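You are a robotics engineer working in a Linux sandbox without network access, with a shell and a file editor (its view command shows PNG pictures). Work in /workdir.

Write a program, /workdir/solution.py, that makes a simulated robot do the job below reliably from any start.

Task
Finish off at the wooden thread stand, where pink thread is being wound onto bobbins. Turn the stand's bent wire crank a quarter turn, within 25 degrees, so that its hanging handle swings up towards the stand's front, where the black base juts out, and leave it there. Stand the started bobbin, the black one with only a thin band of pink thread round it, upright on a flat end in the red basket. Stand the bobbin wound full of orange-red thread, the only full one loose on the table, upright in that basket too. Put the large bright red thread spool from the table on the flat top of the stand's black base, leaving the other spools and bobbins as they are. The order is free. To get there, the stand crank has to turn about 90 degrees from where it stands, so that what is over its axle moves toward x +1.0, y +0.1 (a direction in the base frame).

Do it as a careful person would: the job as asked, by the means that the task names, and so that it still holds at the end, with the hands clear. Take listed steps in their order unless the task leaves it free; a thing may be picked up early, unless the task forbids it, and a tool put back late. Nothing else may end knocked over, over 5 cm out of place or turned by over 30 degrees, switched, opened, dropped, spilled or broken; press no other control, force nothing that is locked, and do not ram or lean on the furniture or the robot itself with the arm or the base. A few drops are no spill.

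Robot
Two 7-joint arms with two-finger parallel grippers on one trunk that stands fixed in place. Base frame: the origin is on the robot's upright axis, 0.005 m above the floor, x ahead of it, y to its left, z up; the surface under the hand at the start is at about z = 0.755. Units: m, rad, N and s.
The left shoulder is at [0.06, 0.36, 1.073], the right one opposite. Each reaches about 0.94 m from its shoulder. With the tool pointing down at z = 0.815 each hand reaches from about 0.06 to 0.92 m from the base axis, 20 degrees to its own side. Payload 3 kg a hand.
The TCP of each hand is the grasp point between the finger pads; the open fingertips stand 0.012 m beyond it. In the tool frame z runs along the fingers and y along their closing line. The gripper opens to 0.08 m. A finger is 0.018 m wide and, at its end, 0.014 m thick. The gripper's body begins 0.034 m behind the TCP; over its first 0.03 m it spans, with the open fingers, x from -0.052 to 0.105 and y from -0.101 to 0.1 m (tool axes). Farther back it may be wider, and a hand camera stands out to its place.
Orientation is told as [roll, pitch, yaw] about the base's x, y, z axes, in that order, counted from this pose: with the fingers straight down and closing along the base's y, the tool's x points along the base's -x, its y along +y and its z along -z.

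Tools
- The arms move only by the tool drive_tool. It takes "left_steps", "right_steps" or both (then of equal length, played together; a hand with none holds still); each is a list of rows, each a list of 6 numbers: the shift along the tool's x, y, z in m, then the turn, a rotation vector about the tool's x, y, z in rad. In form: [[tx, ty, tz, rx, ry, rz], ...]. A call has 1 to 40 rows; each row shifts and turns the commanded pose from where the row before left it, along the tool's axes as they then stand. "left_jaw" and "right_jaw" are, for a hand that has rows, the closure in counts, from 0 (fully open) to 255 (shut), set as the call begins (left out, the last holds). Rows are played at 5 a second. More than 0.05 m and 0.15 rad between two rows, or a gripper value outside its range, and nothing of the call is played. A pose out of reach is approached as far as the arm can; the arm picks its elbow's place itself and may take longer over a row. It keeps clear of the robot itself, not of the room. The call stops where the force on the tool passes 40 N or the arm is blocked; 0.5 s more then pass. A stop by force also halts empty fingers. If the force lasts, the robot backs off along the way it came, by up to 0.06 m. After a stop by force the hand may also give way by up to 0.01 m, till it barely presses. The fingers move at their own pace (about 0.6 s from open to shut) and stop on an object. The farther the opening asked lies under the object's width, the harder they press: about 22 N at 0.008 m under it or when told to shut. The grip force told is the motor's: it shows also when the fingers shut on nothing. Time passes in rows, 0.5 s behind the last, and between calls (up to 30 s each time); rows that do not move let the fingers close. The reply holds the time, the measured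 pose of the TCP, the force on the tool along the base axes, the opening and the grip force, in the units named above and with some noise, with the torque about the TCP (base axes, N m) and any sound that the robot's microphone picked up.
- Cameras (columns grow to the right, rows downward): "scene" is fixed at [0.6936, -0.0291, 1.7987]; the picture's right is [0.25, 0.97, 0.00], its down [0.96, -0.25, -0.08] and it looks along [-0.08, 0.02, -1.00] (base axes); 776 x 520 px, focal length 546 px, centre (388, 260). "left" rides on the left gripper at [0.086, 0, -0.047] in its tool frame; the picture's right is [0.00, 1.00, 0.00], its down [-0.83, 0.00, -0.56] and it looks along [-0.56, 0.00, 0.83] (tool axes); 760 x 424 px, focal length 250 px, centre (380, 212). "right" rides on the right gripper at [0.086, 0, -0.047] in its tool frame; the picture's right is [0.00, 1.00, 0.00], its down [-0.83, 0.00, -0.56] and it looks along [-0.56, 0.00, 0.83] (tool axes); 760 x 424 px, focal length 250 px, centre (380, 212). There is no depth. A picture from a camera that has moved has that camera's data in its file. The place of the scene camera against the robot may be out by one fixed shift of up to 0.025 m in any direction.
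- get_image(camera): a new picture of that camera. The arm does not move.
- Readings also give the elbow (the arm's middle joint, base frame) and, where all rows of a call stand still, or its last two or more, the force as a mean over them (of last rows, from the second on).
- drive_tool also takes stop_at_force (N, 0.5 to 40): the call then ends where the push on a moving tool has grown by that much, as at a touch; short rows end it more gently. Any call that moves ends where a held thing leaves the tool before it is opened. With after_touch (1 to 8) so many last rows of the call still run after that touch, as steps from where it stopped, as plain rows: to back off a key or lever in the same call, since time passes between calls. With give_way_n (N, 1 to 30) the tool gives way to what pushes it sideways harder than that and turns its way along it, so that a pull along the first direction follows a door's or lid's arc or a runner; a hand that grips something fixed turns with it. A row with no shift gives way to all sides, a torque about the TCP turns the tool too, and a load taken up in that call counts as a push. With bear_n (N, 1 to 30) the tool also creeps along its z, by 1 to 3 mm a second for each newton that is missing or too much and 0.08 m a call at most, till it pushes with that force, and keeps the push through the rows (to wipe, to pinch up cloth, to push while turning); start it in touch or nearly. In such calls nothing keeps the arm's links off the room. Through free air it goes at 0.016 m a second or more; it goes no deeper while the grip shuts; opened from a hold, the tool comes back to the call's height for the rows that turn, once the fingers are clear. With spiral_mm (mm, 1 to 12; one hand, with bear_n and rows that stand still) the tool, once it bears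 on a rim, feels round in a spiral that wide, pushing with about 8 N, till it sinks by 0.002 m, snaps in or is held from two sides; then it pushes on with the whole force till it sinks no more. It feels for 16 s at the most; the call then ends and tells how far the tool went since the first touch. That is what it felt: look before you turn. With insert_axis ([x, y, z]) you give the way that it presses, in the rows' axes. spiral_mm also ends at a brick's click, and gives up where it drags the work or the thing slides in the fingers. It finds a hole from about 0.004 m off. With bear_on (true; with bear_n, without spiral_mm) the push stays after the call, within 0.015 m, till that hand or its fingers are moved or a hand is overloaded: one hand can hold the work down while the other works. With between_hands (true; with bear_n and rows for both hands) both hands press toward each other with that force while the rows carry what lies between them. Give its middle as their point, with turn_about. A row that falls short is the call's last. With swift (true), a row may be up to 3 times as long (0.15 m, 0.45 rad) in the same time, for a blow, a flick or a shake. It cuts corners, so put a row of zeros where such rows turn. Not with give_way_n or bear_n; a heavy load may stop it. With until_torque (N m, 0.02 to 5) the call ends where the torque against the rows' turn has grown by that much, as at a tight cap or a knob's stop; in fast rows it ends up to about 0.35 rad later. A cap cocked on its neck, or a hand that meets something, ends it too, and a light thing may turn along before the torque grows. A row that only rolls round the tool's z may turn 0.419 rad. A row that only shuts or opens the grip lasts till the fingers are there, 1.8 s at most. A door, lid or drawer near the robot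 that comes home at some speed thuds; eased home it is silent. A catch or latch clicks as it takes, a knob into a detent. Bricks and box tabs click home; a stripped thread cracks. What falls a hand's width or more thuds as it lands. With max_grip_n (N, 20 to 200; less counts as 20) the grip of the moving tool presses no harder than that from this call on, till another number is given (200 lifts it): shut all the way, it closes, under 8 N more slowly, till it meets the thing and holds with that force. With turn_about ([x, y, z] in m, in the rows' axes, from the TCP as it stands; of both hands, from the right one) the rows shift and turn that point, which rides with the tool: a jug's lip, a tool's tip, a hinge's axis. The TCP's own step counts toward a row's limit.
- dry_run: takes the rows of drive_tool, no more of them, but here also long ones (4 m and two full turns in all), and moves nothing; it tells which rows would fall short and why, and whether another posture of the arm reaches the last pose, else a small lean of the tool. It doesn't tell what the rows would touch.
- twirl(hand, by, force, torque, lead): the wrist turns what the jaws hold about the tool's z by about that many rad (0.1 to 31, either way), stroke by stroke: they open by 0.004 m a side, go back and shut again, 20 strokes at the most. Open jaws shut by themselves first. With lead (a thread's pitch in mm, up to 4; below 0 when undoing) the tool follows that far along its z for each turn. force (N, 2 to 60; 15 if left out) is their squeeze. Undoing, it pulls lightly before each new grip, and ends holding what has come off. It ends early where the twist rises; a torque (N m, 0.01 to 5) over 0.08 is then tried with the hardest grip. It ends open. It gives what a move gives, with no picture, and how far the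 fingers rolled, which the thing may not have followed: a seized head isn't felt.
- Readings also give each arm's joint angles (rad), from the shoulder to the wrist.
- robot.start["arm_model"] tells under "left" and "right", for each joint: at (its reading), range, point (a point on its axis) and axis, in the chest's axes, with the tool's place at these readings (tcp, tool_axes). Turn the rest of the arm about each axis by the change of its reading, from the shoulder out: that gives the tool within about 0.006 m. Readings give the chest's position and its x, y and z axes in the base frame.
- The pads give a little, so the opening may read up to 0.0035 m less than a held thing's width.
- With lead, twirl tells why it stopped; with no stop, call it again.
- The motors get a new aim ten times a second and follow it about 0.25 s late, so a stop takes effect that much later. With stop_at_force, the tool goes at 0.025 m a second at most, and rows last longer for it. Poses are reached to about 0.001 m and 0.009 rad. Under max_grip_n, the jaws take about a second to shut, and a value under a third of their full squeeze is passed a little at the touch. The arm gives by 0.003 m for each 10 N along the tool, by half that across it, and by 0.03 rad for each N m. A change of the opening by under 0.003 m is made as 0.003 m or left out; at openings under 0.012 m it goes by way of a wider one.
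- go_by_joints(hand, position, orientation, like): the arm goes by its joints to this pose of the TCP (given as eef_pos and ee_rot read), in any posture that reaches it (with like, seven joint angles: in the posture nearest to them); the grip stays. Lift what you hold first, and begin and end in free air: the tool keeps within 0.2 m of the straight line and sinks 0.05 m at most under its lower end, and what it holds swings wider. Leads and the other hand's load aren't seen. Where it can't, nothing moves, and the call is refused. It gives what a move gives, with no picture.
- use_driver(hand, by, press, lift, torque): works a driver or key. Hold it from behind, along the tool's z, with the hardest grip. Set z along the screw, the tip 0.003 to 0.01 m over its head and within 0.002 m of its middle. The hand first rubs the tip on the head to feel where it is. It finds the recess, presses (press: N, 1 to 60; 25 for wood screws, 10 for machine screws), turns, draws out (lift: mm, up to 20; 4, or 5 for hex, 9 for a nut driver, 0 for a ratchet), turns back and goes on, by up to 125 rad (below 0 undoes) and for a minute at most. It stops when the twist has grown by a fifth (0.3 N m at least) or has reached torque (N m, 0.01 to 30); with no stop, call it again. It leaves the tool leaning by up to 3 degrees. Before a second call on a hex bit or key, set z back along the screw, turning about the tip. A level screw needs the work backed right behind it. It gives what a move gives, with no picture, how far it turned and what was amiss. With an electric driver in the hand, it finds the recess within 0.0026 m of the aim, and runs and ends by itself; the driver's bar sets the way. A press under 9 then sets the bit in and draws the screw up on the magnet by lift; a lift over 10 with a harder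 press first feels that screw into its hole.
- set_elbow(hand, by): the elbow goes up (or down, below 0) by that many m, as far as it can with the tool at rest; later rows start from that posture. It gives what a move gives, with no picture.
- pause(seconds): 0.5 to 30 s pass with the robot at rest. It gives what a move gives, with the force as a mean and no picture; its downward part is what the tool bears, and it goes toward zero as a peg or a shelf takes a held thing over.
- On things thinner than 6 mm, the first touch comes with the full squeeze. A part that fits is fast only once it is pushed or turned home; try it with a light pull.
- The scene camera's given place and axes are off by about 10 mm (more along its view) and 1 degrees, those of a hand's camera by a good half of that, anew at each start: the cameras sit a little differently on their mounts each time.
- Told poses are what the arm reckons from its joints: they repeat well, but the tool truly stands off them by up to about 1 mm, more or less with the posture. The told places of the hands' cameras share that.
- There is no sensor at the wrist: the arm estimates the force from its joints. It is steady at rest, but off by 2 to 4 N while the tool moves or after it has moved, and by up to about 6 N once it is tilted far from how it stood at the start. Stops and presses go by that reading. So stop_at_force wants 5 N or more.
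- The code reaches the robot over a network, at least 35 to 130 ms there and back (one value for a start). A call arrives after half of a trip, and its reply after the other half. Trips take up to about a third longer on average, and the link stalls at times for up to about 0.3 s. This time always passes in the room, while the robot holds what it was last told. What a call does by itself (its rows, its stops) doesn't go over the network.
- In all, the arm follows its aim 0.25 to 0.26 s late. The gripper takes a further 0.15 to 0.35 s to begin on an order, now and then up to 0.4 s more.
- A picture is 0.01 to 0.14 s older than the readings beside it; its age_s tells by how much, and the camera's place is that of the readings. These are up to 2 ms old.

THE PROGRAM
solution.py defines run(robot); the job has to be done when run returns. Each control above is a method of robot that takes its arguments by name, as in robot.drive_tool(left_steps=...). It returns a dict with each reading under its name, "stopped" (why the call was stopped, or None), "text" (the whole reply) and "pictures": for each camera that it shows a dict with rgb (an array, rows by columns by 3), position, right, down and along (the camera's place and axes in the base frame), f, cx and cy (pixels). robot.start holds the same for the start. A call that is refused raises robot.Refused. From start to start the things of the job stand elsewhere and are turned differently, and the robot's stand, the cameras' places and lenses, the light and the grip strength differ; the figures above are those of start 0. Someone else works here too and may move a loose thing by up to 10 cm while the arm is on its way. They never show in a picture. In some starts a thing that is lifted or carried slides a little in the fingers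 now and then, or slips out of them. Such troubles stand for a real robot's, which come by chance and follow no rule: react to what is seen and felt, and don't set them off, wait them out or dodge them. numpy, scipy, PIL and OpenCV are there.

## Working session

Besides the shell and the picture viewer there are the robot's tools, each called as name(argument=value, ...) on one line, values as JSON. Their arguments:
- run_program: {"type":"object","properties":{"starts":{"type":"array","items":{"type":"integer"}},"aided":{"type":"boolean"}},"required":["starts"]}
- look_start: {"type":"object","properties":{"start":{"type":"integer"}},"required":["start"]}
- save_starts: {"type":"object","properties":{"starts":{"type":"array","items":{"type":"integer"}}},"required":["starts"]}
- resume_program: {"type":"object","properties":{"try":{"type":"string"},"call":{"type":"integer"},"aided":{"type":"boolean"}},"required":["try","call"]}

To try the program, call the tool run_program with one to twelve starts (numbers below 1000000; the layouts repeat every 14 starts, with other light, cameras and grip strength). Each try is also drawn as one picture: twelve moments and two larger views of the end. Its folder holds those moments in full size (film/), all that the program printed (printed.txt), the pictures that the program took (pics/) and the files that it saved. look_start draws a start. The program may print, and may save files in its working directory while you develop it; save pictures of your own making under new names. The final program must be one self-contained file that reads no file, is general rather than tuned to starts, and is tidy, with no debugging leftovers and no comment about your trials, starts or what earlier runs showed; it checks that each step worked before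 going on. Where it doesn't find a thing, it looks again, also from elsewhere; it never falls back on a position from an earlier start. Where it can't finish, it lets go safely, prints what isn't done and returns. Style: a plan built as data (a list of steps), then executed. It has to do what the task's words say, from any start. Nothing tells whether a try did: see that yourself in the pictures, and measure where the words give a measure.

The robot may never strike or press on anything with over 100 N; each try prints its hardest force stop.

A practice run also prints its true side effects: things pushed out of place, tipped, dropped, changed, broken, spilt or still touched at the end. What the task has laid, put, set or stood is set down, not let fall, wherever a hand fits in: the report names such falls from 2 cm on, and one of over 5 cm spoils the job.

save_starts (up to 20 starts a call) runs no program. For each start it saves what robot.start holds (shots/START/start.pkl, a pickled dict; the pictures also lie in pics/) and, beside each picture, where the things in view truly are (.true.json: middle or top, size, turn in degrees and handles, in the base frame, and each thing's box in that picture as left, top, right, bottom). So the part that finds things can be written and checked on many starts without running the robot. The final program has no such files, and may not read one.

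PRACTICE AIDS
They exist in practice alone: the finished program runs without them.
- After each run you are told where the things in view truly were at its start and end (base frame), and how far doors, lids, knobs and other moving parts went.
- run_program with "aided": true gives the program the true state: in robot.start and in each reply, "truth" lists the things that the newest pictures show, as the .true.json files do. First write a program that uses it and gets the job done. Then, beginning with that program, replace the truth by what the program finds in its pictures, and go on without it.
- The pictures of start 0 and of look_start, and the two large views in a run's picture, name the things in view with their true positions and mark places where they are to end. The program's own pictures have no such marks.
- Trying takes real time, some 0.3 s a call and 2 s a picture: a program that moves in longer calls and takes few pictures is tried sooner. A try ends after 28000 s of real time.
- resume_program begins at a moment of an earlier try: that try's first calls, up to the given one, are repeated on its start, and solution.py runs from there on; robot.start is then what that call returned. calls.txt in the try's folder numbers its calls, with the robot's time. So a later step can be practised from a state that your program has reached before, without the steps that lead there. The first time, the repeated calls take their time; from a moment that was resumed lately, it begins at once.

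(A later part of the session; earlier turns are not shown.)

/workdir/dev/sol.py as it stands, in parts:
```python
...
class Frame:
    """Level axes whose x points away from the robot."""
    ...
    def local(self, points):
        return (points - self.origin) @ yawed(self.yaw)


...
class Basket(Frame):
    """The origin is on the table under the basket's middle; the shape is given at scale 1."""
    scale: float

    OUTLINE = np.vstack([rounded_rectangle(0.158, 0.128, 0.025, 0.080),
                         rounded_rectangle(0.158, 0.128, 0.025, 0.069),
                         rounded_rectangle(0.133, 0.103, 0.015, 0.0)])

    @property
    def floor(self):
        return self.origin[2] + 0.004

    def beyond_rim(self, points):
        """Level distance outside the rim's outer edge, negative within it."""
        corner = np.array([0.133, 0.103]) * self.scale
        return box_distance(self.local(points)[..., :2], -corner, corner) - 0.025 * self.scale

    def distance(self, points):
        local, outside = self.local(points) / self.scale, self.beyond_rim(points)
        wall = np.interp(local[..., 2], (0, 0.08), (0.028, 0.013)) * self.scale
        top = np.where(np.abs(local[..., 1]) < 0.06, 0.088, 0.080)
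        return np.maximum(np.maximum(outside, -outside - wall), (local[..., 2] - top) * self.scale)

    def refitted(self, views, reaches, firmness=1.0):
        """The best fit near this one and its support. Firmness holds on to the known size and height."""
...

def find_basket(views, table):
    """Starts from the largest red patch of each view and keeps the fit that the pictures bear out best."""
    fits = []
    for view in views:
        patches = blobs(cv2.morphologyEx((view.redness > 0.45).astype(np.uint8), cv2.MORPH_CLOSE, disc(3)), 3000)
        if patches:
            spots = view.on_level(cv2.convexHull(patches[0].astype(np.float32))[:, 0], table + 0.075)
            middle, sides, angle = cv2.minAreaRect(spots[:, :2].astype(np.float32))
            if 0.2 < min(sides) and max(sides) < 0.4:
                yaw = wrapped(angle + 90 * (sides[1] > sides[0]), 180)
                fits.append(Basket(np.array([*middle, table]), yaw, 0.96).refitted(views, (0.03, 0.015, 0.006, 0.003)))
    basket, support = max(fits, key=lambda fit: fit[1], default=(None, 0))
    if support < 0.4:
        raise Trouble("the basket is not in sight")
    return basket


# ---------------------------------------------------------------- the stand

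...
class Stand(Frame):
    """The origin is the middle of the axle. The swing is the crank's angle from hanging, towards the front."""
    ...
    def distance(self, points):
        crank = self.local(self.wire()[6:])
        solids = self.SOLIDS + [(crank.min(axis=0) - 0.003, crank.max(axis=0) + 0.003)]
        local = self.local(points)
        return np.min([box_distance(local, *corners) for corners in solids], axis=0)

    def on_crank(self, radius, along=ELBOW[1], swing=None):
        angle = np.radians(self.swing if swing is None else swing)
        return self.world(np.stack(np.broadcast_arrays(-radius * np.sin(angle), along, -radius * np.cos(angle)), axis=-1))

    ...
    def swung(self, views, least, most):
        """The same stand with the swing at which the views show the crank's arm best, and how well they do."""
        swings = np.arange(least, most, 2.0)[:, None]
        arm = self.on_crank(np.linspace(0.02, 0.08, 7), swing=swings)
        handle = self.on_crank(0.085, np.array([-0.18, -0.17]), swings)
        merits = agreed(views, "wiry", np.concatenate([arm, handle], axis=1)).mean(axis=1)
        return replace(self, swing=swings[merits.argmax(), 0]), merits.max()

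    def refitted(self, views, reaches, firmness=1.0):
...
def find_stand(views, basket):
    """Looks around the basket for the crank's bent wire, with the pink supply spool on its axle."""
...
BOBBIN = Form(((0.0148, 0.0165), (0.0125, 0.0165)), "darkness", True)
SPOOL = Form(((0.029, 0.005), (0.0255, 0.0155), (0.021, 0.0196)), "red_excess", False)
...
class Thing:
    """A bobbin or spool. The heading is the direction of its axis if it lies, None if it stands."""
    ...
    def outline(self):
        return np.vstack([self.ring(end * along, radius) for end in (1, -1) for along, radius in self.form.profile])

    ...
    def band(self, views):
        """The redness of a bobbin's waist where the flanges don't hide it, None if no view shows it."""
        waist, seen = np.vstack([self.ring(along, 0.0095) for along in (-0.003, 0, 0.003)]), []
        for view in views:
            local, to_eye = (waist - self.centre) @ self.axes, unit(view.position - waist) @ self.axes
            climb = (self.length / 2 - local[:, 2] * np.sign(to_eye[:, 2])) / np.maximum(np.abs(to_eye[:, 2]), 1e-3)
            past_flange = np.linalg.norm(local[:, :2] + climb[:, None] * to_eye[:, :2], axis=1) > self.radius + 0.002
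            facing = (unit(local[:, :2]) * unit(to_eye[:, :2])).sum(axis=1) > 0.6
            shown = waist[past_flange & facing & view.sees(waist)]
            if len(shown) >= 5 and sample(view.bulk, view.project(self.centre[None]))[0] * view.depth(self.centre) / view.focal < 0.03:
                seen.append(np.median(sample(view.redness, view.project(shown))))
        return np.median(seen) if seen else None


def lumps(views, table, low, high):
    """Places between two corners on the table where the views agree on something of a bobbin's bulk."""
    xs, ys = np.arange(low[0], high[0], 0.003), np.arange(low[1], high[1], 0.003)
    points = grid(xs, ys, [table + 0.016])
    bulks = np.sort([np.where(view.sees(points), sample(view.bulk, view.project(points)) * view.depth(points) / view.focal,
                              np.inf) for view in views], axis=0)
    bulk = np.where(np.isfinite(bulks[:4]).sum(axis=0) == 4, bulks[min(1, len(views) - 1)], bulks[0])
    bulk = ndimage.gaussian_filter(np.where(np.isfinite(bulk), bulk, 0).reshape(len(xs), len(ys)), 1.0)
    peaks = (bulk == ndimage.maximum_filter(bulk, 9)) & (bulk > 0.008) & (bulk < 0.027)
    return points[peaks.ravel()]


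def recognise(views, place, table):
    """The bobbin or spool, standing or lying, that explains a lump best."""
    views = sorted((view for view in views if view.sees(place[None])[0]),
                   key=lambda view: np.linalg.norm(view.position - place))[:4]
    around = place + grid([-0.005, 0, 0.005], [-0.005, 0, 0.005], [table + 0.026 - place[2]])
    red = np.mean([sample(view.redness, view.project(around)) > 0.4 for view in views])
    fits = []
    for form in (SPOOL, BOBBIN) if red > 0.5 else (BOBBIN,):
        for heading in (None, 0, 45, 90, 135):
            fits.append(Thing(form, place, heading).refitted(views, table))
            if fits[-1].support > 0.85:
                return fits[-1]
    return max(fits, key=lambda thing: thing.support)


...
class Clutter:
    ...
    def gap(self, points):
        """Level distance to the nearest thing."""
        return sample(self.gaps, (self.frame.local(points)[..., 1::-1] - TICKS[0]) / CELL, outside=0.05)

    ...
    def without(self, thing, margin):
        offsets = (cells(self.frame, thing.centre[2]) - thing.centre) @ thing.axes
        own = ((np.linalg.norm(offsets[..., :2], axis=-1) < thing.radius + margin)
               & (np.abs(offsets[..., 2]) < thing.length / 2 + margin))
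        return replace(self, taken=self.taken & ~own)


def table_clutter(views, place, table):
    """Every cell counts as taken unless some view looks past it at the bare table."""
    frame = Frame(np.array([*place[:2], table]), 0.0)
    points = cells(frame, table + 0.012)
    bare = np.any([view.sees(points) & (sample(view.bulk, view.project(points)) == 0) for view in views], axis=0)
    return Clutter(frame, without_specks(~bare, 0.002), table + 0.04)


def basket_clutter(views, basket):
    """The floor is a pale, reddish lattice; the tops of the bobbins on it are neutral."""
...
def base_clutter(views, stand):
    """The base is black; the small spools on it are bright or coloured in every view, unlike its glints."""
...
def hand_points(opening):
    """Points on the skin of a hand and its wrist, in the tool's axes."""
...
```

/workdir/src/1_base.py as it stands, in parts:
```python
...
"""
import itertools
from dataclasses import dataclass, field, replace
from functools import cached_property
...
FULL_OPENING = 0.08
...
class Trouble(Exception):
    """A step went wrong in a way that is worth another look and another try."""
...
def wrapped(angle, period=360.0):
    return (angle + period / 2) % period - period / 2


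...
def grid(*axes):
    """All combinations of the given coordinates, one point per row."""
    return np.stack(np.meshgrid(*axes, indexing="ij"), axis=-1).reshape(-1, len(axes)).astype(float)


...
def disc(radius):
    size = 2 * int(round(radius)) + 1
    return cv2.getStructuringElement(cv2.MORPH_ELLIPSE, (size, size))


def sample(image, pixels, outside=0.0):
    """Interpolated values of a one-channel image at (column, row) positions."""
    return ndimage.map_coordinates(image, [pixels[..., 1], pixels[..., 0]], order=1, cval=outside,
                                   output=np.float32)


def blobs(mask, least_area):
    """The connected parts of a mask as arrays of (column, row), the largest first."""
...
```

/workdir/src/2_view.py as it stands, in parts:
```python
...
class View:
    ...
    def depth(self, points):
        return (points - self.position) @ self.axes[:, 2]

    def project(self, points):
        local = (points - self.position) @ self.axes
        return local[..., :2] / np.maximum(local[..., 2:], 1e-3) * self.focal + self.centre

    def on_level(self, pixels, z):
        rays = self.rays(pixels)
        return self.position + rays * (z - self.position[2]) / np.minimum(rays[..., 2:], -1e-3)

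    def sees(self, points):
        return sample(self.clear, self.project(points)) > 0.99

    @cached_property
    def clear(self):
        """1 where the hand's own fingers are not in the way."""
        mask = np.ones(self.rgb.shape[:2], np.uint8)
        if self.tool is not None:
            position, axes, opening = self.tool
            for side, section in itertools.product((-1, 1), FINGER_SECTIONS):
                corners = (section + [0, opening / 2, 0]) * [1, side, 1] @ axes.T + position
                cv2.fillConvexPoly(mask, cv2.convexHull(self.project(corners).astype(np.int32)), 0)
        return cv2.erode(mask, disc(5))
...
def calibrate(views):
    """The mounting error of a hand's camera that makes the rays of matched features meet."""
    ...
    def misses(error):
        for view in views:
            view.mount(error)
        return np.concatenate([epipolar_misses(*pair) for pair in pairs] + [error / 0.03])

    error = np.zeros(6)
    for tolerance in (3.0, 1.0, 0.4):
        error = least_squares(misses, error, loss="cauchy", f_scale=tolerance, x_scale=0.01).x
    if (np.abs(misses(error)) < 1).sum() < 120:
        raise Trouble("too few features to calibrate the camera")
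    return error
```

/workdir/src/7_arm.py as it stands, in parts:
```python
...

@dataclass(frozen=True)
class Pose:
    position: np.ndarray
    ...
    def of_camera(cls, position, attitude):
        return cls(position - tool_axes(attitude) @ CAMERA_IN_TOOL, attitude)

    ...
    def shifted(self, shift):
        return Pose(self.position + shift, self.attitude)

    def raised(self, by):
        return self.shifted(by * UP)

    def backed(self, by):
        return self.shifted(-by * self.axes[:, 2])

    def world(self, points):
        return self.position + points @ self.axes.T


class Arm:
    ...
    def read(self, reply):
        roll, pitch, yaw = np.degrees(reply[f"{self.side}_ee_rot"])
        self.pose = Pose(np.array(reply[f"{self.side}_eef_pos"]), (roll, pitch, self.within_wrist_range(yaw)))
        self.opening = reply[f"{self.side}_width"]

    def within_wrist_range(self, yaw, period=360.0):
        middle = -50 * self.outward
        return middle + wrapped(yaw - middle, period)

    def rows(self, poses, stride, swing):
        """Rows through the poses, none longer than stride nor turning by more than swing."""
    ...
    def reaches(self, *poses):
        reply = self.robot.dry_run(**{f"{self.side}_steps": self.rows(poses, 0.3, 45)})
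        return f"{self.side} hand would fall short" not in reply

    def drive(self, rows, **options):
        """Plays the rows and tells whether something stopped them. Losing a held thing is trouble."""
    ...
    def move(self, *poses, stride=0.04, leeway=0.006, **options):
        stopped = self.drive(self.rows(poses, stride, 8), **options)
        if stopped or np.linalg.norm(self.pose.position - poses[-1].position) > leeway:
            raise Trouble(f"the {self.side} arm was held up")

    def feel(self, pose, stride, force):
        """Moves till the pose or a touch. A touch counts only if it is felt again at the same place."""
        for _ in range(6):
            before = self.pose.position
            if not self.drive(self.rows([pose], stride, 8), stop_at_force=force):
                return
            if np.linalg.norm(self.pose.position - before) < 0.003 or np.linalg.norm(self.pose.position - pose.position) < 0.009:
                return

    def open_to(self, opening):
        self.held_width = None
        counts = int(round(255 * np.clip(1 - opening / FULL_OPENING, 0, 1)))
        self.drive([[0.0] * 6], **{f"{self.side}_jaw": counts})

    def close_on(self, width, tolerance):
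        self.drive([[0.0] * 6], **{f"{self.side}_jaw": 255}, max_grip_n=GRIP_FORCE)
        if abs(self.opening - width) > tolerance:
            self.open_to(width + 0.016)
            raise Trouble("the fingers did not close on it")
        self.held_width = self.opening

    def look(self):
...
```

```bash
cd /workdir && python - <<'EOF'
p='src/4_scene.py'; s=open(p).read()
a=s.index('def find_basket'); b=s.index('# ---------------------------------------------------------------- the stand')
s=s[:a]+'''def find_basket(views, table, known=None):
    """Starts from where it was and from each view's largest red patch; keeps the fit that is borne out best."""
    guesses = [replace(known, origin=known.world(shift)) for shift in grid((0, -0.05, 0.05), (0, -0.05, 0.05), [0])
               ] if known else []
    for view in views:
        patches = blobs(cv2.morphologyEx((view.redness > 0.45).astype(np.uint8), cv2.MORPH_CLOSE, disc(3)), 3000)
        if patches:
            spots = view.on_level(cv2.convexHull(patches[0].astype(np.float32))[:, 0], table + 0.075)
            middle, sides, angle = cv2.minAreaRect(spots[:, :2].astype(np.float32))
            if 0.2 < min(sides) and max(sides) < 0.4:
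                yaw = wrapped(angle + 90 * (sides[1] > sides[0]), 180)
                guesses.append(Basket(np.array([*middle, table]), yaw, known.scale if known else 0.96))
    fits = [guess.refitted(views, (0.03, 0.015, 0.006, 0.003), firmness=50 if known else 1) for guess in guesses]
    basket, support = max(fits, key=lambda fit: fit[1], default=(None, 0))
    if support < 0.7:
        raise Trouble("the basket is not in sight")
    return basket


'''+s[b:]
open(p,'w').write(s)

p='src/5_things.py'; s=open(p).read()
s=s.replace('''    @property
    def axes(self):
        """Two dir''','''    @property
    def ground(self):
        return self.centre[2] - self.height / 2

    @property
    def axes(self):
        """Two dir''')
s=s.replace('''            if len(shown) >= 5 and sample(view.bulk, view.project(self.centre[None]))[0] * view.depth(self.centre) / view.focal < 0.03:
''','''            if len(shown) >= 5 and view.bulk_at(self.centre[None])[0] < 0.03:
''')
s=s.replace('''    bulks = np.sort([np.where(view.sees(points), sample(view.bulk, view.project(points)) * view.depth(points) / view.focal,
                              np.inf) for view in views], axis=0)
''','''    bulks = np.sort([np.where(view.sees(points), view.bulk_at(points), np.inf) for view in views], axis=0)
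''')
s=s.replace('''def recognise(views, place, table):
    """The bobbin or spool, standing or lying, that explains a lump best."""
''','''def recognise(views, place, ground):
    """The bobbin or spool, standing or lying, that explains a lump best."""
''').replace("[table + 0.026 - place[2]]","[ground + 0.026 - place[2]]").replace("Thing(form, place, heading).refitted(views, table)","Thing(form, place, heading).refitted(views, ground)")
s+='''def name_of(thing, views):
    """Which of the job's things this is, if any. Bobbins differ in the colour of their waist."""
    if thing.support < 0.75 or not 0.85 < thing.scale < 1.1:
        return None
    if thing.form is SPOOL:
        return LARGE_SPOOL
    band = thing.band(views)
    if band is None or band < 0.045:
        return None
    return WOUND_BOBBIN if band > 0.35 else STARTED_BOBBIN


'''
s=s.replace('''@dataclass(frozen=True)
class Form:''','''WOUND_BOBBIN, STARTED_BOBBIN, LARGE_SPOOL = "wound bobbin", "started bobbin", "large spool"


@dataclass(frozen=True)
class Form:''')
open(p,'w').write(s)

p='src/2_view.py'; s=open(p).read()
s=s.replace('''    @cached_property
    def clear(self):''','''    def bulk_at(self, points):
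        return sample(self.bulk, self.project(points)) * self.depth(points) / self.focal

    @cached_property
    def clear(self):''')
open(p,'w').write(s)
p='src/6_room.py'; s=open(p).read()
s=s.replace("(sample(view.bulk, view.project(points)) == 0)","(view.bulk_at(points) == 0)")
open(p,'w').write(s)
EOF
cat > src/8_job.py <<'EOF'
# ---------------------------------------------------------------- the job

# Poses of the right hand, as (x, y, z, roll, pitch, yaw); the left hand takes their mirror images.
SURVEY_POSES = [(0.55, -0.25, 1.10, 0, 0, 0), (0.62, -0.28, 1.05, 0, -15, 35), (0.66, -0.24, 1.05, 20, -10, 10),
                (0.70, -0.16, 1.06, 0, 12, 0), (0.68, -0.14, 1.04, 0, -35, 0), (0.62, -0.08, 1.05, -20, -15, -5),
                (0.66, -0.04, 1.05, 0, -10, -35), (0.42, -0.10, 1.06, 0, 5, 0)]
SEARCH_POSES = [(0.36, -0.32, 1.05, 0, 20, 0), (0.50, -0.28, 1.03, 0, 10, 0), (0.60, -0.12, 1.03, 0, 10, 0),
                (0.48, -0.02, 1.03, 0, 10, 0), (0.34, -0.08, 1.05, 0, 20, 0)]
REST_POSE = (0.40, -0.37, 1.12, 0, 0, 0)
ROUGH_TABLE_HEIGHT = 0.755

TRAVEL_HEIGHT = 0.145
HOVER = 0.045
APPROACH_PLAY = 0.016
RELEASE_PLAY = 0.009
LEAST_ROOM = 0.002
BOBBIN_PITCH = 14
SPOOL_PITCH = -20
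UPRIGHTING_PITCHES = (50, -27)
THREAD_SLACK = 0.04
CRANK_GRIP_RADIUS = 0.058
CRANK_OPENING = 0.024
WIRE_THICKNESS = 0.005


def level_distance(a, b):
    return np.linalg.norm((a - b)[..., :2], axis=-1)


@dataclass
class Load:
    """A held thing, with the pose from which it was taken."""
    name: str
    thing: Thing
    grasp: Pose
    width: float

    def carried(self, points, pose):
        return pose.world((points - self.grasp.position) @ self.grasp.axes)

    def pose_for(self, place, attitude):
        """The pose at which the thing rests on the place."""
        pose = Pose(np.zeros(3), attitude)
        lowest = self.carried(self.thing.outline(), pose)[:, 2].min()
        return pose.shifted(place - [*self.carried(self.thing.centre, pose)[:2], lowest])


class Job:
    def __init__(self, robot):
        self.robot = robot
        self.arms = [Arm(robot, "left"), Arm(robot, "right")]
        self.table = ROUGH_TABLE_HEIGHT
        self.basket = self.stand = self.crank_goal = self.basket_views = self.load = None
        self.surveys = 0
        self.last_seen, self.set_down_at = {}, {}

    # ---- getting about

    def arms_by_nearness(self, place):
        return sorted(self.arms, key=lambda arm: level_distance(arm.shoulder, place))

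    def route(self, arm, pose):
        """Up, across and down, so that the hand and its load pass over all that is on the table."""
        height = self.table + TRAVEL_HEIGHT
        ends = [end.raised(max(height - end.position[2], 0)) for end in (arm.pose, pose)]
        return [*ends, pose]

    def rest(self, arm):
        pose = arm.mirrored(REST_POSE)
        if np.linalg.norm(arm.pose.position - pose.position) > 0.03:
            arm.move(*self.route(arm, pose), leeway=0.03)

    def clear_way_for(self, arm):
        for other in self.arms:
            if other is not arm:
                self.rest(other)

    def travel(self, arm, pose, **options):
        self.clear_way_for(arm)
        arm.move(*self.route(arm, pose), **options)

    def photograph(self, arm, poses):
        if not self.load:
            arm.open_to(FULL_OPENING)
        views = []
        for pose in poses:
            self.travel(arm, pose, leeway=0.2)
            views.append(arm.look())
        return views

    def clearance(self, points, clutter):
        return np.min([self.basket.distance(points), self.stand.distance(points), clutter.distance(points),
                       points[..., 2] - self.table + 0.004], axis=0)

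    def first_reachable(self, arm, poses):
        self.clear_way_for(arm)
        return next((pose for pose in itertools.islice(poses, 24) if arm.reaches(*self.route(arm, pose))), None)

    # ---- looking

    def survey(self):
        shift = self.surveys * np.array([-0.015, 0.01, 0.005])
        self.surveys += 1
        views = {}
        for arm in self.arms:
            views[arm.side] = self.photograph(arm, [arm.mirrored(pose).shifted(shift) for pose in SURVEY_POSES])
            arm.mount_error = calibrate(views[arm.side])
        both = views["left"] + views["right"]
        self.basket = find_basket(views["right"], self.table)
        self.table = self.basket.origin[2]
        self.stand, _ = find_stand(views["right"], self.basket).refitted(both, (0.003, 0.002))
        self.crank_goal = self.stand.swing + 90
        self.sight(both, np.array([0.55, 0.0]), 0.45)

    def is_surveyed(self):
        return self.stand is not None

    def sight(self, views, place, radius):
        """The job's things that the views show on the table around a place, by name."""
        found = {}
        for lump in lumps(views, self.table, place[:2] - radius, place[:2] + radius):
            if self.basket.beyond_rim(lump) > -0.008 and self.stand.distance(lump) > 0.008:
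                thing = recognise(views, lump, self.table)
                name = name_of(thing, views)
                if name and (name not in found or thing.support > found[name].support):
                    found[name] = thing
        self.last_seen.update({name: thing.centre for name, thing in found.items()})
        return found

    def inspect_table(self, place, arm=None):
        x, y = np.clip(place[0], 0.3, self.stand.origin[0] - 0.1), place[1]
        arm = arm if arm and level_distance(arm.shoulder, place) < 0.8 else self.arms_by_nearness(place)[0]
        return self.photograph(arm, [Pose.of_camera(np.array([x - 0.15, y + side, self.table + 0.2]), (0, 0, 0))
                                     for side in (0.08, -0.08)])

    def inspect_basket(self):
        """Views into the basket, good till a hand next touches something."""
        for _ in range(3):
            if self.basket_views:
                return self.basket_views
            known = self.basket
            views = self.photograph(self.arms_by_nearness(known.origin)[0],
                                    [Pose.of_camera(known.world(offset), (0, BOBBIN_PITCH, known.yaw))
                                     for offset in ((-0.15, 0.05, 0.27), (-0.15, -0.05, 0.27), (-0.12, 0, 0.22))])
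            self.basket = find_basket(views, self.table, known)
            if level_distance(self.basket.origin, known.origin) < 0.02:
                self.basket_views = views
        raise Trouble("the basket keeps moving")

    def inspect_base(self):
        arm = self.arms_by_nearness(self.stand.origin)[0]
        return arm, self.photograph(arm, [
            Pose.of_camera(self.stand.world(offset), (0, -15, self.stand.yaw - 10 * arm.outward))
            for offset in ((-0.24, 0.06 * arm.outward, 0.10), (-0.23, -0.02 * arm.outward, 0.05))])

    def inspect_crank(self):
        elbow = Frame(self.stand.world(Stand.ELBOW), self.stand.yaw)
        arm = self.arms_by_nearness(elbow.origin)[0]
        views = self.photograph(arm, [Pose.of_camera(elbow.world(offset), (0, pitch, elbow.yaw + yaw))
                                      for offset, pitch, yaw in (((-0.23, 0.07, -0.04), -50, -10),
                                                                 ((-0.22, -0.03, 0.08), -30, 10),
                                                                 ((-0.22, -0.09, -0.05), -55, 20))])
        stand, support = self.stand.swung(views, -45, 180)[0].refitted(views, (0.004, 0.002, 0.002), firmness=10)
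        if support < 0.6:
            raise Trouble("the crank is not clearly seen")
        self.stand = stand
        return arm

    def seek_nearby(self, name, arm):
        for _ in range(3):
            if name not in self.last_seen:
                break
            place = self.last_seen.pop(name)
            views = self.inspect_table(place, arm)
            thing = self.sight(views, place, 0.2).get(name)
            if thing and level_distance(thing.centre, place) < 0.05:
                return thing, table_clutter(views, thing.centre, self.table).without(thing, 0.01)
        return None

    def seek_all_over(self, name, arm):
        views = [view for looker in self.arms
                 for view in self.photograph(looker, [looker.mirrored(pose) for pose in SEARCH_POSES])]
        self.sight(views, np.array([0.55, 0.0]), 0.45)
        return self.seek_nearby(name, arm)

    def locate(self, name, arm):
        """The thing as it is now, and what stands around it."""
        for seek in (self.seek_nearby, self.seek_all_over):
            if found := seek(name, arm):
                return found
        raise Trouble(f"the {name} is nowhere in sight")

    # ---- taking up and setting down

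    def best_grasp(self, arm, thing, attitudes, clutter):
        """Of the grasps that the arm reaches, the one with the most room; earlier attitudes win ties."""
        skin, ranked = hand_points(2 * thing.radius + APPROACH_PLAY), []
        rise = thing.height - 0.005 if thing.heading is None else thing.radius + 0.002
        for rank, attitude in enumerate(attitudes):
            pose = Pose(np.array([*thing.centre[:2], thing.ground + rise]), attitude)
            room = self.clearance(pose.world(skin), clutter).min()
            if room > LEAST_ROOM:
                ranked.append((min(room, 0.012) - 0.0001 * rank, pose))
        return self.first_reachable(arm, (pose for _, pose in sorted(ranked, key=lambda option: -option[0])))

    def pick(self, arm, name, thing, grasp):
        arm.open_to(2 * thing.radius + APPROACH_PLAY)
        self.travel(arm, grasp.raised(HOVER))
        seen = thing.refitted([arm.look()], thing.ground, rise=0.0003)
        turn = 0 if thing.heading is None else seen.heading - thing.heading
        if seen.support < 0.7 or level_distance(seen.centre, thing.centre) > 0.006 or abs(turn) > 10:
            raise Trouble(f"the {name} is no longer where it was")
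        grasp = grasp.shifted((seen.centre - thing.centre) * [1, 1, 0])
        arm.feel(grasp, 0.005, 8)
        if np.linalg.norm(arm.pose.position - grasp.position) > 0.0035:
            raise Trouble(f"something bars the way to the {name}")
        self.basket_views = None
        self.set_down_at.pop(name, None)
        arm.close_on(2 * seen.radius, 0.006)
        self.load = Load(name, seen, grasp, arm.opening)
        arm.move(grasp.raised(HOVER), stride=0.02)

    def room_for_load(self, places, attitudes, clutter):
        """For each place and attitude, the least gap that the load or the opened hand would leave."""
        load, rooms = self.load, []
        skin = hand_points(load.width + RELEASE_PLAY)
        core = load.thing.centre + np.outer([-0.012, 0, 0.012], load.thing.axes[:, 2])
        for attitude in attitudes:
            pose = load.pose_for(np.zeros(3), attitude)
            own = clutter.gap(places[:, None] + load.carried(core, pose)).min(axis=1) - load.thing.radius
            rooms.append(own)
            free = own > 0
            rooms[-1][free] = np.minimum(own[free], self.clearance(places[free, None] + pose.world(skin), clutter).min(axis=1))
        return np.column_stack(rooms)

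    def best_place(self, arm, places, attitudes, rooms, merits):
        order = np.argsort(-merits, axis=None)[:np.count_nonzero(rooms > LEAST_ROOM)]
        picks = np.concatenate([order[:1], order[1::max(len(order) // 24, 1)]])
        pose = self.first_reachable(arm, (self.load.pose_for(places[row], attitudes[column])
                                          for row, column in zip(*np.unravel_index(picks, merits.shape))))
        if pose is None:
            raise Trouble(f"there is no room within reach for the {self.load.name}")
        return pose

    def set_down(self, arm, pose):
        """Lowers the load till it touches, lets go and rises. Returns where it was left."""
        self.travel(arm, pose.raised(HOVER), stride=0.03)
        arm.feel(pose.raised(0.018), 0.005, 8)
        if arm.pose.position[2] > pose.position[2] + 0.022:
            raise Trouble(f"something is under the {self.load.name}")
        arm.feel(pose.raised(-0.005), 0.0015, 6, sure_within=0.009)
        load, self.load = self.load, None
        place = self.last_seen[load.name] = load.carried(load.thing.centre, arm.pose)
        arm.open_to(load.width + RELEASE_PLAY)
        arm.move(pose.raised(0.07), stride=0.015)
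        return place

    def rearrange(self, name, thing, clutter):
        """Moves a thing that is hemmed in, out of reach or on its side to the open middle of the table."""
        middle = np.array([0.48, 0.0, self.table])
        open_table = table_clutter(self.inspect_table(middle), middle, self.table).without(thing, 0.01)
        yaws = np.arange(0, 360, 15) if thing.heading is None else thing.heading + np.array([0, 180])
        tilts = [(0, pitch) for pitch in (0, 14, 30, 45, -20)] + [(roll, 14) for roll in (-15, 15)]
        ways = [(tilts, 0)]
        if thing.form is BOBBIN and thing.heading is not None:
            ways.insert(0, ([(0, UPRIGHTING_PITCHES[0])], UPRIGHTING_PITCHES[1] - UPRIGHTING_PITCHES[0]))
        for (tilts, tipping), arm in itertools.product(ways, self.arms_by_nearness(thing.centre)):
            attitudes = [(*tilt, yaw) for tilt in tilts for yaw in arm.usable_yaws(yaws)]
            if grasp := self.best_grasp(arm, thing, attitudes, clutter):
                self.pick(arm, name, thing, grasp)
                places = middle + grid(np.arange(-0.08, 0.09, 0.01), np.arange(-0.12, 0.13, 0.01), [0])
                attitudes = [(grasp.attitude[0], grasp.attitude[1] + tipping, 0)]
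                rooms = self.room_for_load(places, attitudes, open_table)
                merits = np.minimum(rooms, 0.005) + np.minimum(open_table.gap(places), 0.09)[:, None] / 10
                self.set_down(arm, self.best_place(arm, places, attitudes, rooms, merits))
                return
        raise Trouble(f"the hands can't get at the {name}")

    def fetch(self, name, arm):
        """Takes a thing up in the grasp that its place calls for."""
        for _ in range(4):
            thing, clutter = self.locate(name, arm)
            if thing.form is SPOOL:
                yaws = [0] if thing.heading is None else thing.heading + np.array([0, 180])
                attitudes = [(0, SPOOL_PITCH, yaw) for yaw in arm.usable_yaws(yaws)]
            else:
                yaws = np.arange(0, 360, 15) if thing.heading is None else []
                attitudes = [(0, BOBBIN_PITCH, yaw) for yaw in arm.usable_yaws(yaws)]
            if grasp := self.best_grasp(arm, thing, attitudes, clutter):
                return self.pick(arm, name, thing, grasp)
            self.rearrange(name, thing, clutter)
        raise Trouble(f"the {name} won't come to stand handily")

    def recover(self):
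        """Puts back what is still held, and lifts the hands."""
        for arm in self.arms:
            if self.load and arm.held_width:
                self.set_down(arm, self.load.grasp)
        self.load = None
        for arm in self.arms:
            if arm.pose.position[2] < self.table + TRAVEL_HEIGHT - 0.01:
                arm.move(self.route(arm, arm.pose)[0], stride=0.02, leeway=0.03)

    # ---- the steps

    def spot_in_basket(self, arm, views):
        """The roomiest spot, chosen so that one as good remains if the other bobbin is still to come."""
        places = self.basket.world(grid(np.arange(-0.104, 0.06, 0.002), np.arange(-0.03, 0.031, 0.003), [0.004]))
        attitudes = [(0, BOBBIN_PITCH, self.basket.yaw + turn) for turn in np.arange(-42, 43, 7)]
        rooms = self.room_for_load(places, attitudes, basket_clutter(views, self.basket))
        merits = rooms.copy()
        if not {WOUND_BOBBIN, STARTED_BOBBIN} & set(self.set_down_at):
            depths = self.basket.local(places)[:, 0]
            gaps = level_distance(places[:, None], places) - 2 * self.load.thing.radius - 0.002
            second = np.where(depths < depths[:, None], np.minimum(gaps, rooms.max(axis=1)), -1).max(axis=1)
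            merits = np.minimum(rooms, second[:, None]) + rooms / 10
        return self.best_place(arm, places, attitudes, rooms, merits)

    def draw_slack(self, arm, pose):
        """Draws off more thread than the bobbin needs at the pose, so that the crank can't tug at it."""
        length = np.linalg.norm(pose.position - self.stand.origin) + THREAD_SLACK
        y, z = self.stand.local(pose.position)[1], TRAVEL_HEIGHT - Stand.AXLE_HEIGHT
        self.travel(arm, Pose(self.stand.world([-np.sqrt(length ** 2 - y ** 2 - z ** 2), y, z]), pose.attitude),
                    stride=0.03)

    def stand_in_basket(self, name):
        arm = self.arms_by_nearness(self.basket.origin)[0]
        views = self.inspect_basket()
        self.fetch(name, arm)
        for _ in range(3):
            pose = self.spot_in_basket(arm, views)
            if name == STARTED_BOBBIN:
                self.draw_slack(arm, pose)
            self.travel(arm, self.route(arm, pose)[1], stride=0.03)
            basket, support = self.basket.refitted([arm.look()], (0.006, 0.003), firmness=50)
            if support > 0.6 and level_distance(basket.origin, self.basket.origin) < 0.003:
                self.set_down_at[name] = self.basket.local(self.set_down(arm, pose))
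                return
            self.basket_views = None
            views = self.inspect_basket()
        raise Trouble("the basket won't stay put")

    def stands_in_basket(self, name):
        if name not in self.set_down_at:
            return False
        views = self.inspect_basket()
        place = self.basket.world(self.set_down_at[name])
        thing = recognise(views, place, self.basket.floor)
        return thing.form is BOBBIN and thing.heading is None and thing.support > 0.7

    def put_on_base(self, name):
        arm, views = self.inspect_base()
        self.fetch(name, arm)
        places = self.stand.world(grid(np.arange(-0.098, -0.05, 0.002), np.arange(-0.05, 0.051, 0.002),
                                       [Stand.BASE_TOP]))
        attitudes = [(0, SPOOL_PITCH, self.stand.yaw + turn) for turn in np.arange(-15, 16, 5)]
        rooms = self.room_for_load(places, attitudes, base_clutter(views, self.stand))
        merits = rooms + 0.1 * self.stand.local(places)[:, :1]
        self.set_down_at[name] = self.set_down(arm, self.best_place(arm, places, attitudes, rooms, merits))

    def lies_on_base(self, name):
        if name not in self.set_down_at:
            return False
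        _, views = self.inspect_base()
        thing = Thing(SPOOL, self.set_down_at[name], self.stand.yaw).refitted(views, self.stand.base_top,
                                                                              (0.02, 0.008, 0.004, 0.002))
        x, y, _ = self.stand.local(thing.centre)
        return thing.support > 0.7 and x > -0.115 and abs(y) < 0.07

    def turn_crank(self):
        arm = self.inspect_crank()
        swings = np.linspace(self.stand.swing, self.crank_goal + 2, 19)
        for steepest in (-57, -62, -67):
            arc = [Pose(self.stand.on_crank(CRANK_GRIP_RADIUS, swing=swing),
                        (0, np.interp(swing, (12, 102), (steepest, -27)), self.stand.yaw)) for swing in swings]
            if arm.reaches(*self.route(arm, arc[0].backed(0.09)), *arc[::6]):
                break
        else:
            raise Trouble("the crank is out of reach")
        arm.open_to(CRANK_OPENING)
        self.travel(arm, arc[0].backed(0.09))
        self.basket_views = None
        try:
            arm.feel(arc[0], 0.005, 10)
            if np.linalg.norm(arm.pose.position - arc[0].position) > 0.004:
                raise Trouble("something bars the way to the crank")
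            arm.close_on(WIRE_THICKNESS, 0.0025)
            self.crank_turned = True
            arm.move(*arc[1:])
        finally:
            arm.open_to(CRANK_OPENING)
            arm.move(arm.pose.backed(0.07), stride=0.015)

    def crank_is_up(self):
        if not getattr(self, "crank_turned", False):
            return False
        self.inspect_crank()
        return abs(self.stand.swing - self.crank_goal) < 12


@dataclass(frozen=True)
class Step:
    aim: str
    action: callable
    check: callable
    arguments: tuple = ()


SURVEY = Step("find the basket and the stand", Job.survey, Job.is_surveyed)
PLAN = [
    Step("stand the wound bobbin in the basket", Job.stand_in_basket, Job.stands_in_basket, (WOUND_BOBBIN,)),
    Step("stand the started bobbin in the basket", Job.stand_in_basket, Job.stands_in_basket, (STARTED_BOBBIN,)),
    Step("put the large spool on the stand's base", Job.put_on_base, Job.lies_on_base, (LARGE_SPOOL,)),
    Step("turn the crank a quarter turn", Job.turn_crank, Job.crank_is_up),
]


def carry_out(job, step, attempts):
    """Acts till the step's check holds, and tells whether it does."""
    for attempts_left in range(attempts, -1, -1):
        try:
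            if step.check(job, *step.arguments):
                return True
            if attempts_left:
                step.action(job, *step.arguments)
        except (Trouble, job.robot.Refused) as trouble:
            print(f"While trying to {step.aim}: {trouble}.")
            with contextlib.suppress(Trouble, job.robot.Refused):
                job.recover()
    return False


def run(robot):
    job = Job(robot)
    undone = PLAN
    if carry_out(job, SURVEY, attempts=3):
        for step in PLAN:
            carry_out(job, step, attempts=5)
        undone = [step for step in PLAN if not carry_out(job, step, attempts=2)]
    for arm in job.arms:
        with contextlib.suppress(Trouble, robot.Refused):
            job.rest(arm)
    for step in undone:
        print(f"Not done: {step.aim}.")
EOF
python - <<'EOF'
p='/workdir/src/7_arm.py'; s=open(p).read()
s=s.replace('''        self.pose = Pose(np.array(reply[f"{self.side}_eef_pos"]), (roll, pitch, self.within_wrist_range(yaw)))
''','''        self.pose = Pose(np.array(reply[f"{self.side}_eef_pos"]), (roll, pitch, self.unwound(yaw)))
''').replace('''    def within_wrist_range(self, yaw, period=360.0):
        middle = -50 * self.outward
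        return middle + wrapped(yaw - middle, period)
''','''    def unwound(self, yaw):
        """The same direction, counted from the middle of the wrist's range."""
        middle = -50 * self.outward
        return middle + wrapped(yaw - middle)

    def usable_yaws(self, yaws):
        """Those that the wrist can turn to, the straightest first."""
        return sorted((yaw for yaw in map(self.unwound, yaws) if abs(yaw + 50 * self.outward) < 150), key=abs)

    def mirrored(self, right_pose):
        x, y, z, roll, pitch, yaw = right_pose
        return Pose(np.array([x, -y * self.outward, z]), (-roll * self.outward, pitch, -yaw * self.outward))
''')
a=s.index('    def feel'); b=s.index('    def open_to')
s=s[:a]+'''    def feel(self, pose, stride, force, sure_within=0.0):
        """Moves till the pose or a touch. Short of the last stretch, a touch has to be felt twice to count."""
        for _ in range(6):
            before = self.pose.position
            touched = self.drive(self.rows([pose], stride, 8), stop_at_force=force)
            if (not touched or np.linalg.norm(self.pose.position - before) < 0.003
                    or np.linalg.norm(self.pose.position - pose.position) < sure_within):
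                return

'''+s[b:]
s=s.replace('''        self.drive([[0.0] * 6], **{f"{self.side}_jaw": counts})
''','''        if abs(self.opening - opening) > 0.002:
            self.drive([[0.0] * 6], **{f"{self.side}_jaw": counts})
''')
open(p,'w').write(s)
p='/workdir/src/1_base.py'; s=open(p).read()
s=s.replace("import itertools\nfrom dataclasses import dataclass, field, replace","import contextlib\nimport itertools\nfrom dataclasses import dataclass, replace")
open(p,'w').write(s)
p='/workdir/src/2_view.py'; s=open(p).read()
s=s.replace('''    if (np.abs(misses(error)) < 1).sum() < 120:''','''    if np.count_nonzero(np.abs(misses(error)) < 1) < 120:''')
open(p,'w').write(s)
EOF
cat > dev/debug_tail.py <<'EOF'


# ================================================================ tracing (development only)
import pickle, time as _time, functools, traceback
np.set_printoptions(suppress=True, precision=4, linewidth=200)
_LOG = []; _STATE = {'t': 0, 'tag': '', 'calls': 0}
def _short(x):
    if isinstance(x, Pose): return f"P({np.round(x.position,4)},{np.round(x.attitude,1)})"
    if isinstance(x, Thing): return f"T({'B' if x.form is BOBBIN else 'S'},{np.round(x.centre,4)},{x.heading if x.heading is None else round(x.heading)},s{x.scale:.3f},sup{x.support:.2f})"
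    if isinstance(x, Arm): return x.side
    if isinstance(x, Stand): return f"Stand({np.round(x.origin,4)},{x.yaw:.1f},sw{x.swing:.1f})"
    if isinstance(x, Basket): return f"Basket({np.round(x.origin,4)},{x.yaw:.1f},{x.scale:.3f})"
    if isinstance(x, dict): return '{' + ','.join(f'{k}:{_short(v)}' for k, v in x.items()) + '}'
    if isinstance(x, (tuple, list)): return f'[{len(x)}]' if len(x) > 3 or (x and isinstance(x[0], View)) else '(' + ','.join(map(_short, x)) + ')'
    if isinstance(x, np.ndarray): return str(np.round(x, 4)) if x.size < 8 else f'a{x.shape}'
    if isinstance(x, (Clutter, Job, View)): return '.'
    if isinstance(x, (float, np.floating)): return f'{x:.4f}'
    return str(x)
def _say(*a): print(f"#{_STATE['calls']} t{_STATE['t']:.0f}", *a)
def _trace(owner, name, after=None):
    f = owner[name] if isinstance(owner, dict) else getattr(owner, name)
    @functools.wraps(f)
    def g(*a, **k):
        old = _STATE['tag']; _STATE['tag'] = old + '/' + name
        try: r = f(*a, **k)
        finally: _STATE['tag'] = old
        _say(name, *[_short(x) for x in a if _short(x) != '.'], '->', _short(r), after(a, r) if after else '')
        return r
    if isinstance(owner, dict): owner[name] = g
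    else: setattr(owner, name, g)
for _n in ['sight', 'best_grasp', 'pick', 'set_down', 'rearrange', 'locate']: _trace(Job, _n)
_trace(Job, 'best_place', lambda a, r: f"room {a[4].flat[a[5].argmax()]:.4f} merit {a[5].max():.4f}")
_trace(Job, 'inspect_crank', lambda a, r: _short(a[0].stand))
_trace(Job, 'inspect_base'); _trace(Job, 'inspect_basket')
_trace(Arm, 'feel', lambda a, r: f"{(a[0].pose.position - a[1].position) * 1000}")
_trace(Arm, 'close_on', lambda a, r: a[0].opening)
for _n in ['calibrate', 'find_basket', 'find_stand']: _trace(globals(), _n)
def _quiet(owner, name, when):
    f = getattr(owner, name)
    def g(self, views, *a, **k):
        r = f(self, views, *a, **k)
        if when(views): _say('  fit', _STATE['tag'], _short(r))
        return r
    setattr(owner, name, g)
_quiet(Thing, 'refitted', lambda v: _STATE['tag'].endswith('pick') or _STATE['tag'] == '')
_quiet(Basket, 'refitted', lambda v: len(v) == 1)
_quiet(Stand, 'refitted', lambda v: 'find_stand' not in _STATE['tag'])
_name_of = name_of
def name_of(thing, views):
    r = _name_of(thing, views)
    if r or (thing.support > 0.9): _say('   name', _short(thing), _short(thing.band(views)), r)
    return r
_look = Arm.look
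def _logged_look(self):
    v = _look(self); _LOG.append((_STATE['calls'], _STATE['tag'], self.side, _STATE['picture'], v.tool, _STATE.get('truth'))); return v
Arm.look = _logged_look
class _Spy:
    def __init__(self, robot): self._r = robot
    def __getattr__(self, n):
        f = getattr(self._r, n)
        if n in ('start', 'Refused'): return f
        def g(**k):
            r = f(**k); _STATE['calls'] += 1; _STATE['t'] = r.get('time', _STATE['t'])
            if n == 'get_image': _STATE['picture'] = r['pictures'][k['camera']]; _STATE['truth'] = r.get('truth')
            if r.get('stopped') and 'as much as was asked' not in r['stopped']: _say('STOPPED', r['stopped'])
            if n == 'dry_run' and 'short' in r['text']: _say('dry', r['text'][:150])
            if 'sound' in str(r.get('text')) or 'hear' in str(r.get('text')): _say('SOUND', [l for l in r['text'].split('\n') if 'sound' in l or 'hear' in l])
            return r
        return g
_run = run; _Job_init = Job.__init__
def _init(self, robot): _Job_init(self, robot); _STATE['job'] = self
Job.__init__ = _init
def run(robot):
    import io, sys
    out = sys.stdout; sys.stdout = open('trace.txt', 'w')
    try: _run(_Spy(robot))
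    except Exception: traceback.print_exc(file=sys.stdout)
    finally:
        _say('end'); sys.stdout.close(); sys.stdout = out
        print(''.join(l for l in open('trace.txt') if not l.startswith('#'))[:1500])
        for e in _LOG: e[3]['rgb'] = cv2.imencode('.jpg', e[3]['rgb'], [cv2.IMWRITE_JPEG_QUALITY, 97, cv2.IMWRITE_JPEG_SAMPLING_FACTOR, 0x111111])[1]
        pickle.dump((_LOG, {a.side: a.mount_error for a in _STATE['job'].arms}), open('log.pkl', 'wb'))
EOF
cat > dev/dbg.sh <<'EOF'
sh /workdir/dev/build.sh; cat /workdir/dev/sol.py /workdir/dev/debug_tail.py > /workdir/solution.py; cd /workdir && python -c "import solution"; rm -rf /workdir/__pycache__
EOF
sh dev/dbg.sh; wc -l dev/sol.py; df -h /workdir | tail -1
```

```text
1257 dev/sol.py
/dev/vda        252G  2.0G   80G   3% /
```

run_program(starts=[0], aided=true)

```text
start 0: the program ran to its end; ended at 291 s after 197 calls; force stops 0; side effects: none; picture: runs/007_start0/film.png
truly, at the start (base frame, m): stand crank middle [0.925, 0.047, 0.955], turned to 0.0 degrees (shut 0.0, open 360.0); started bobbin middle [0.658, 0.054, 0.77], turned -121.0 degrees; red basket top [0.806, -0.138, 0.758], turned -88.0 degrees; wound bobbin middle [0.53, -0.102, 0.77], turned 166.0 degrees; large thread spool middle [0.498, 0.171, 0.774], turned -84.0 degrees; thread stand base top [0.842, 0.111, 0.833], turned -84.0 degrees; empty bobbin middle [0.702, 0.252, 0.77], turned -23.0 degrees; empty bobbin middle [0.657, 0.29, 0.77], turned -45.0 degrees; right lid clip middle [0.621, 0.428, 0.849], turned to 0.0 degrees (shut 0.0, open 95.0); empty bobbin middle [0.691, 0.285, 0.77], turned -45.0 degrees; empty bobbin middle [0.676, 0.319, 0.77], turned -70.0 degrees; supply spool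 middle [0.921, 0.115, 0.969], turned to 0.0 degrees (shut 0.0, open 360.0); empty bobbin middle [0.734, 0.282, 0.77], turned -79.0 degrees; empty bobbin middle [0.713, 0.317, 0.77], turned -24.0 degrees; empty bobbin middle [0.664, 0.352, 0.77], turned -33.0 degrees; small thread spool middle [0.861, 0.119, 0.842], turned -107.0 degrees
truly, at the end (base frame, m): stand crank middle [0.914, 0.045, 0.973], turned to -91.6 degrees (shut 0.0, open 360.0); started bobbin middle [0.744, -0.119, 0.774], turned 37.0 degrees; red basket top [0.806, -0.138, 0.758], turned -88.0 degrees; wound bobbin middle [0.753, -0.161, 0.774], turned -149.0 degrees; large thread spool middle [0.826, 0.075, 0.853], turned -69.0 degrees; thread stand base top [0.842, 0.111, 0.833], turned -84.0 degrees; front lid clip middle [0.519, 0.483, 0.849], turned to 0.0 degrees (shut 0.0, open 95.0); right lid clip middle [0.621, 0.428, 0.849], turned to 0.0 degrees (shut 0.0, open 95.0); clip lid middle [0.613, 0.494, 0.858], turned -84.0 degrees; left lid clip middle [0.606, 0.56, 0.849], turned to 0.0 degrees (shut 0.0, open 95.0); short silver lure middle [0.548, 0.502, 0.767], turned -4.0 degrees; clear box middle [0.613, 0.494, 0.807], turned -84.0 degrees; filament tape roll middle [0.669, -0.436, 0.814], turned 125.0 degrees; medium silver lure middle [0.609, 0.495, 0.767], turned -68.0 degrees; back lid clip middle [0.708, 0.505, 0.849], turned to 0.0 degrees (shut 0.0, open 95.0); purple lid middle [0.613, 0.49, 0.759], turned -82.0 degrees
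truly, parts that move: stand crank turns from 0 (shut) to 360 (open) degrees: 0 at the start, -92 to 0.1 on the way, -91.6 at the end; right lid clip turns from 0 (shut) to 95 (open) degrees: 0 at the start, 0 to 0 on the way, 0 at the end; supply spool turns from 0 (shut) to 360 (open) degrees: 0 at the start, 0 to 560.8 on the way, 560.8 at the end; front lid clip turns from 0 (shut) to 95 (open) degrees: 0 at the start, 0 to 0 on the way, 0 at the end; left lid clip turns from 0 (shut) to 95 (open) degrees: 0 at the start, 0 to 0 on the way, 0 at the end; back lid clip turns from 0 (shut) to 95 (open) degrees: 0 at the start, 0 to 0 on the way, 0 at the end
While trying to stand the wound bobbin in the basket: the wound bobbin is no longer where it was.
```

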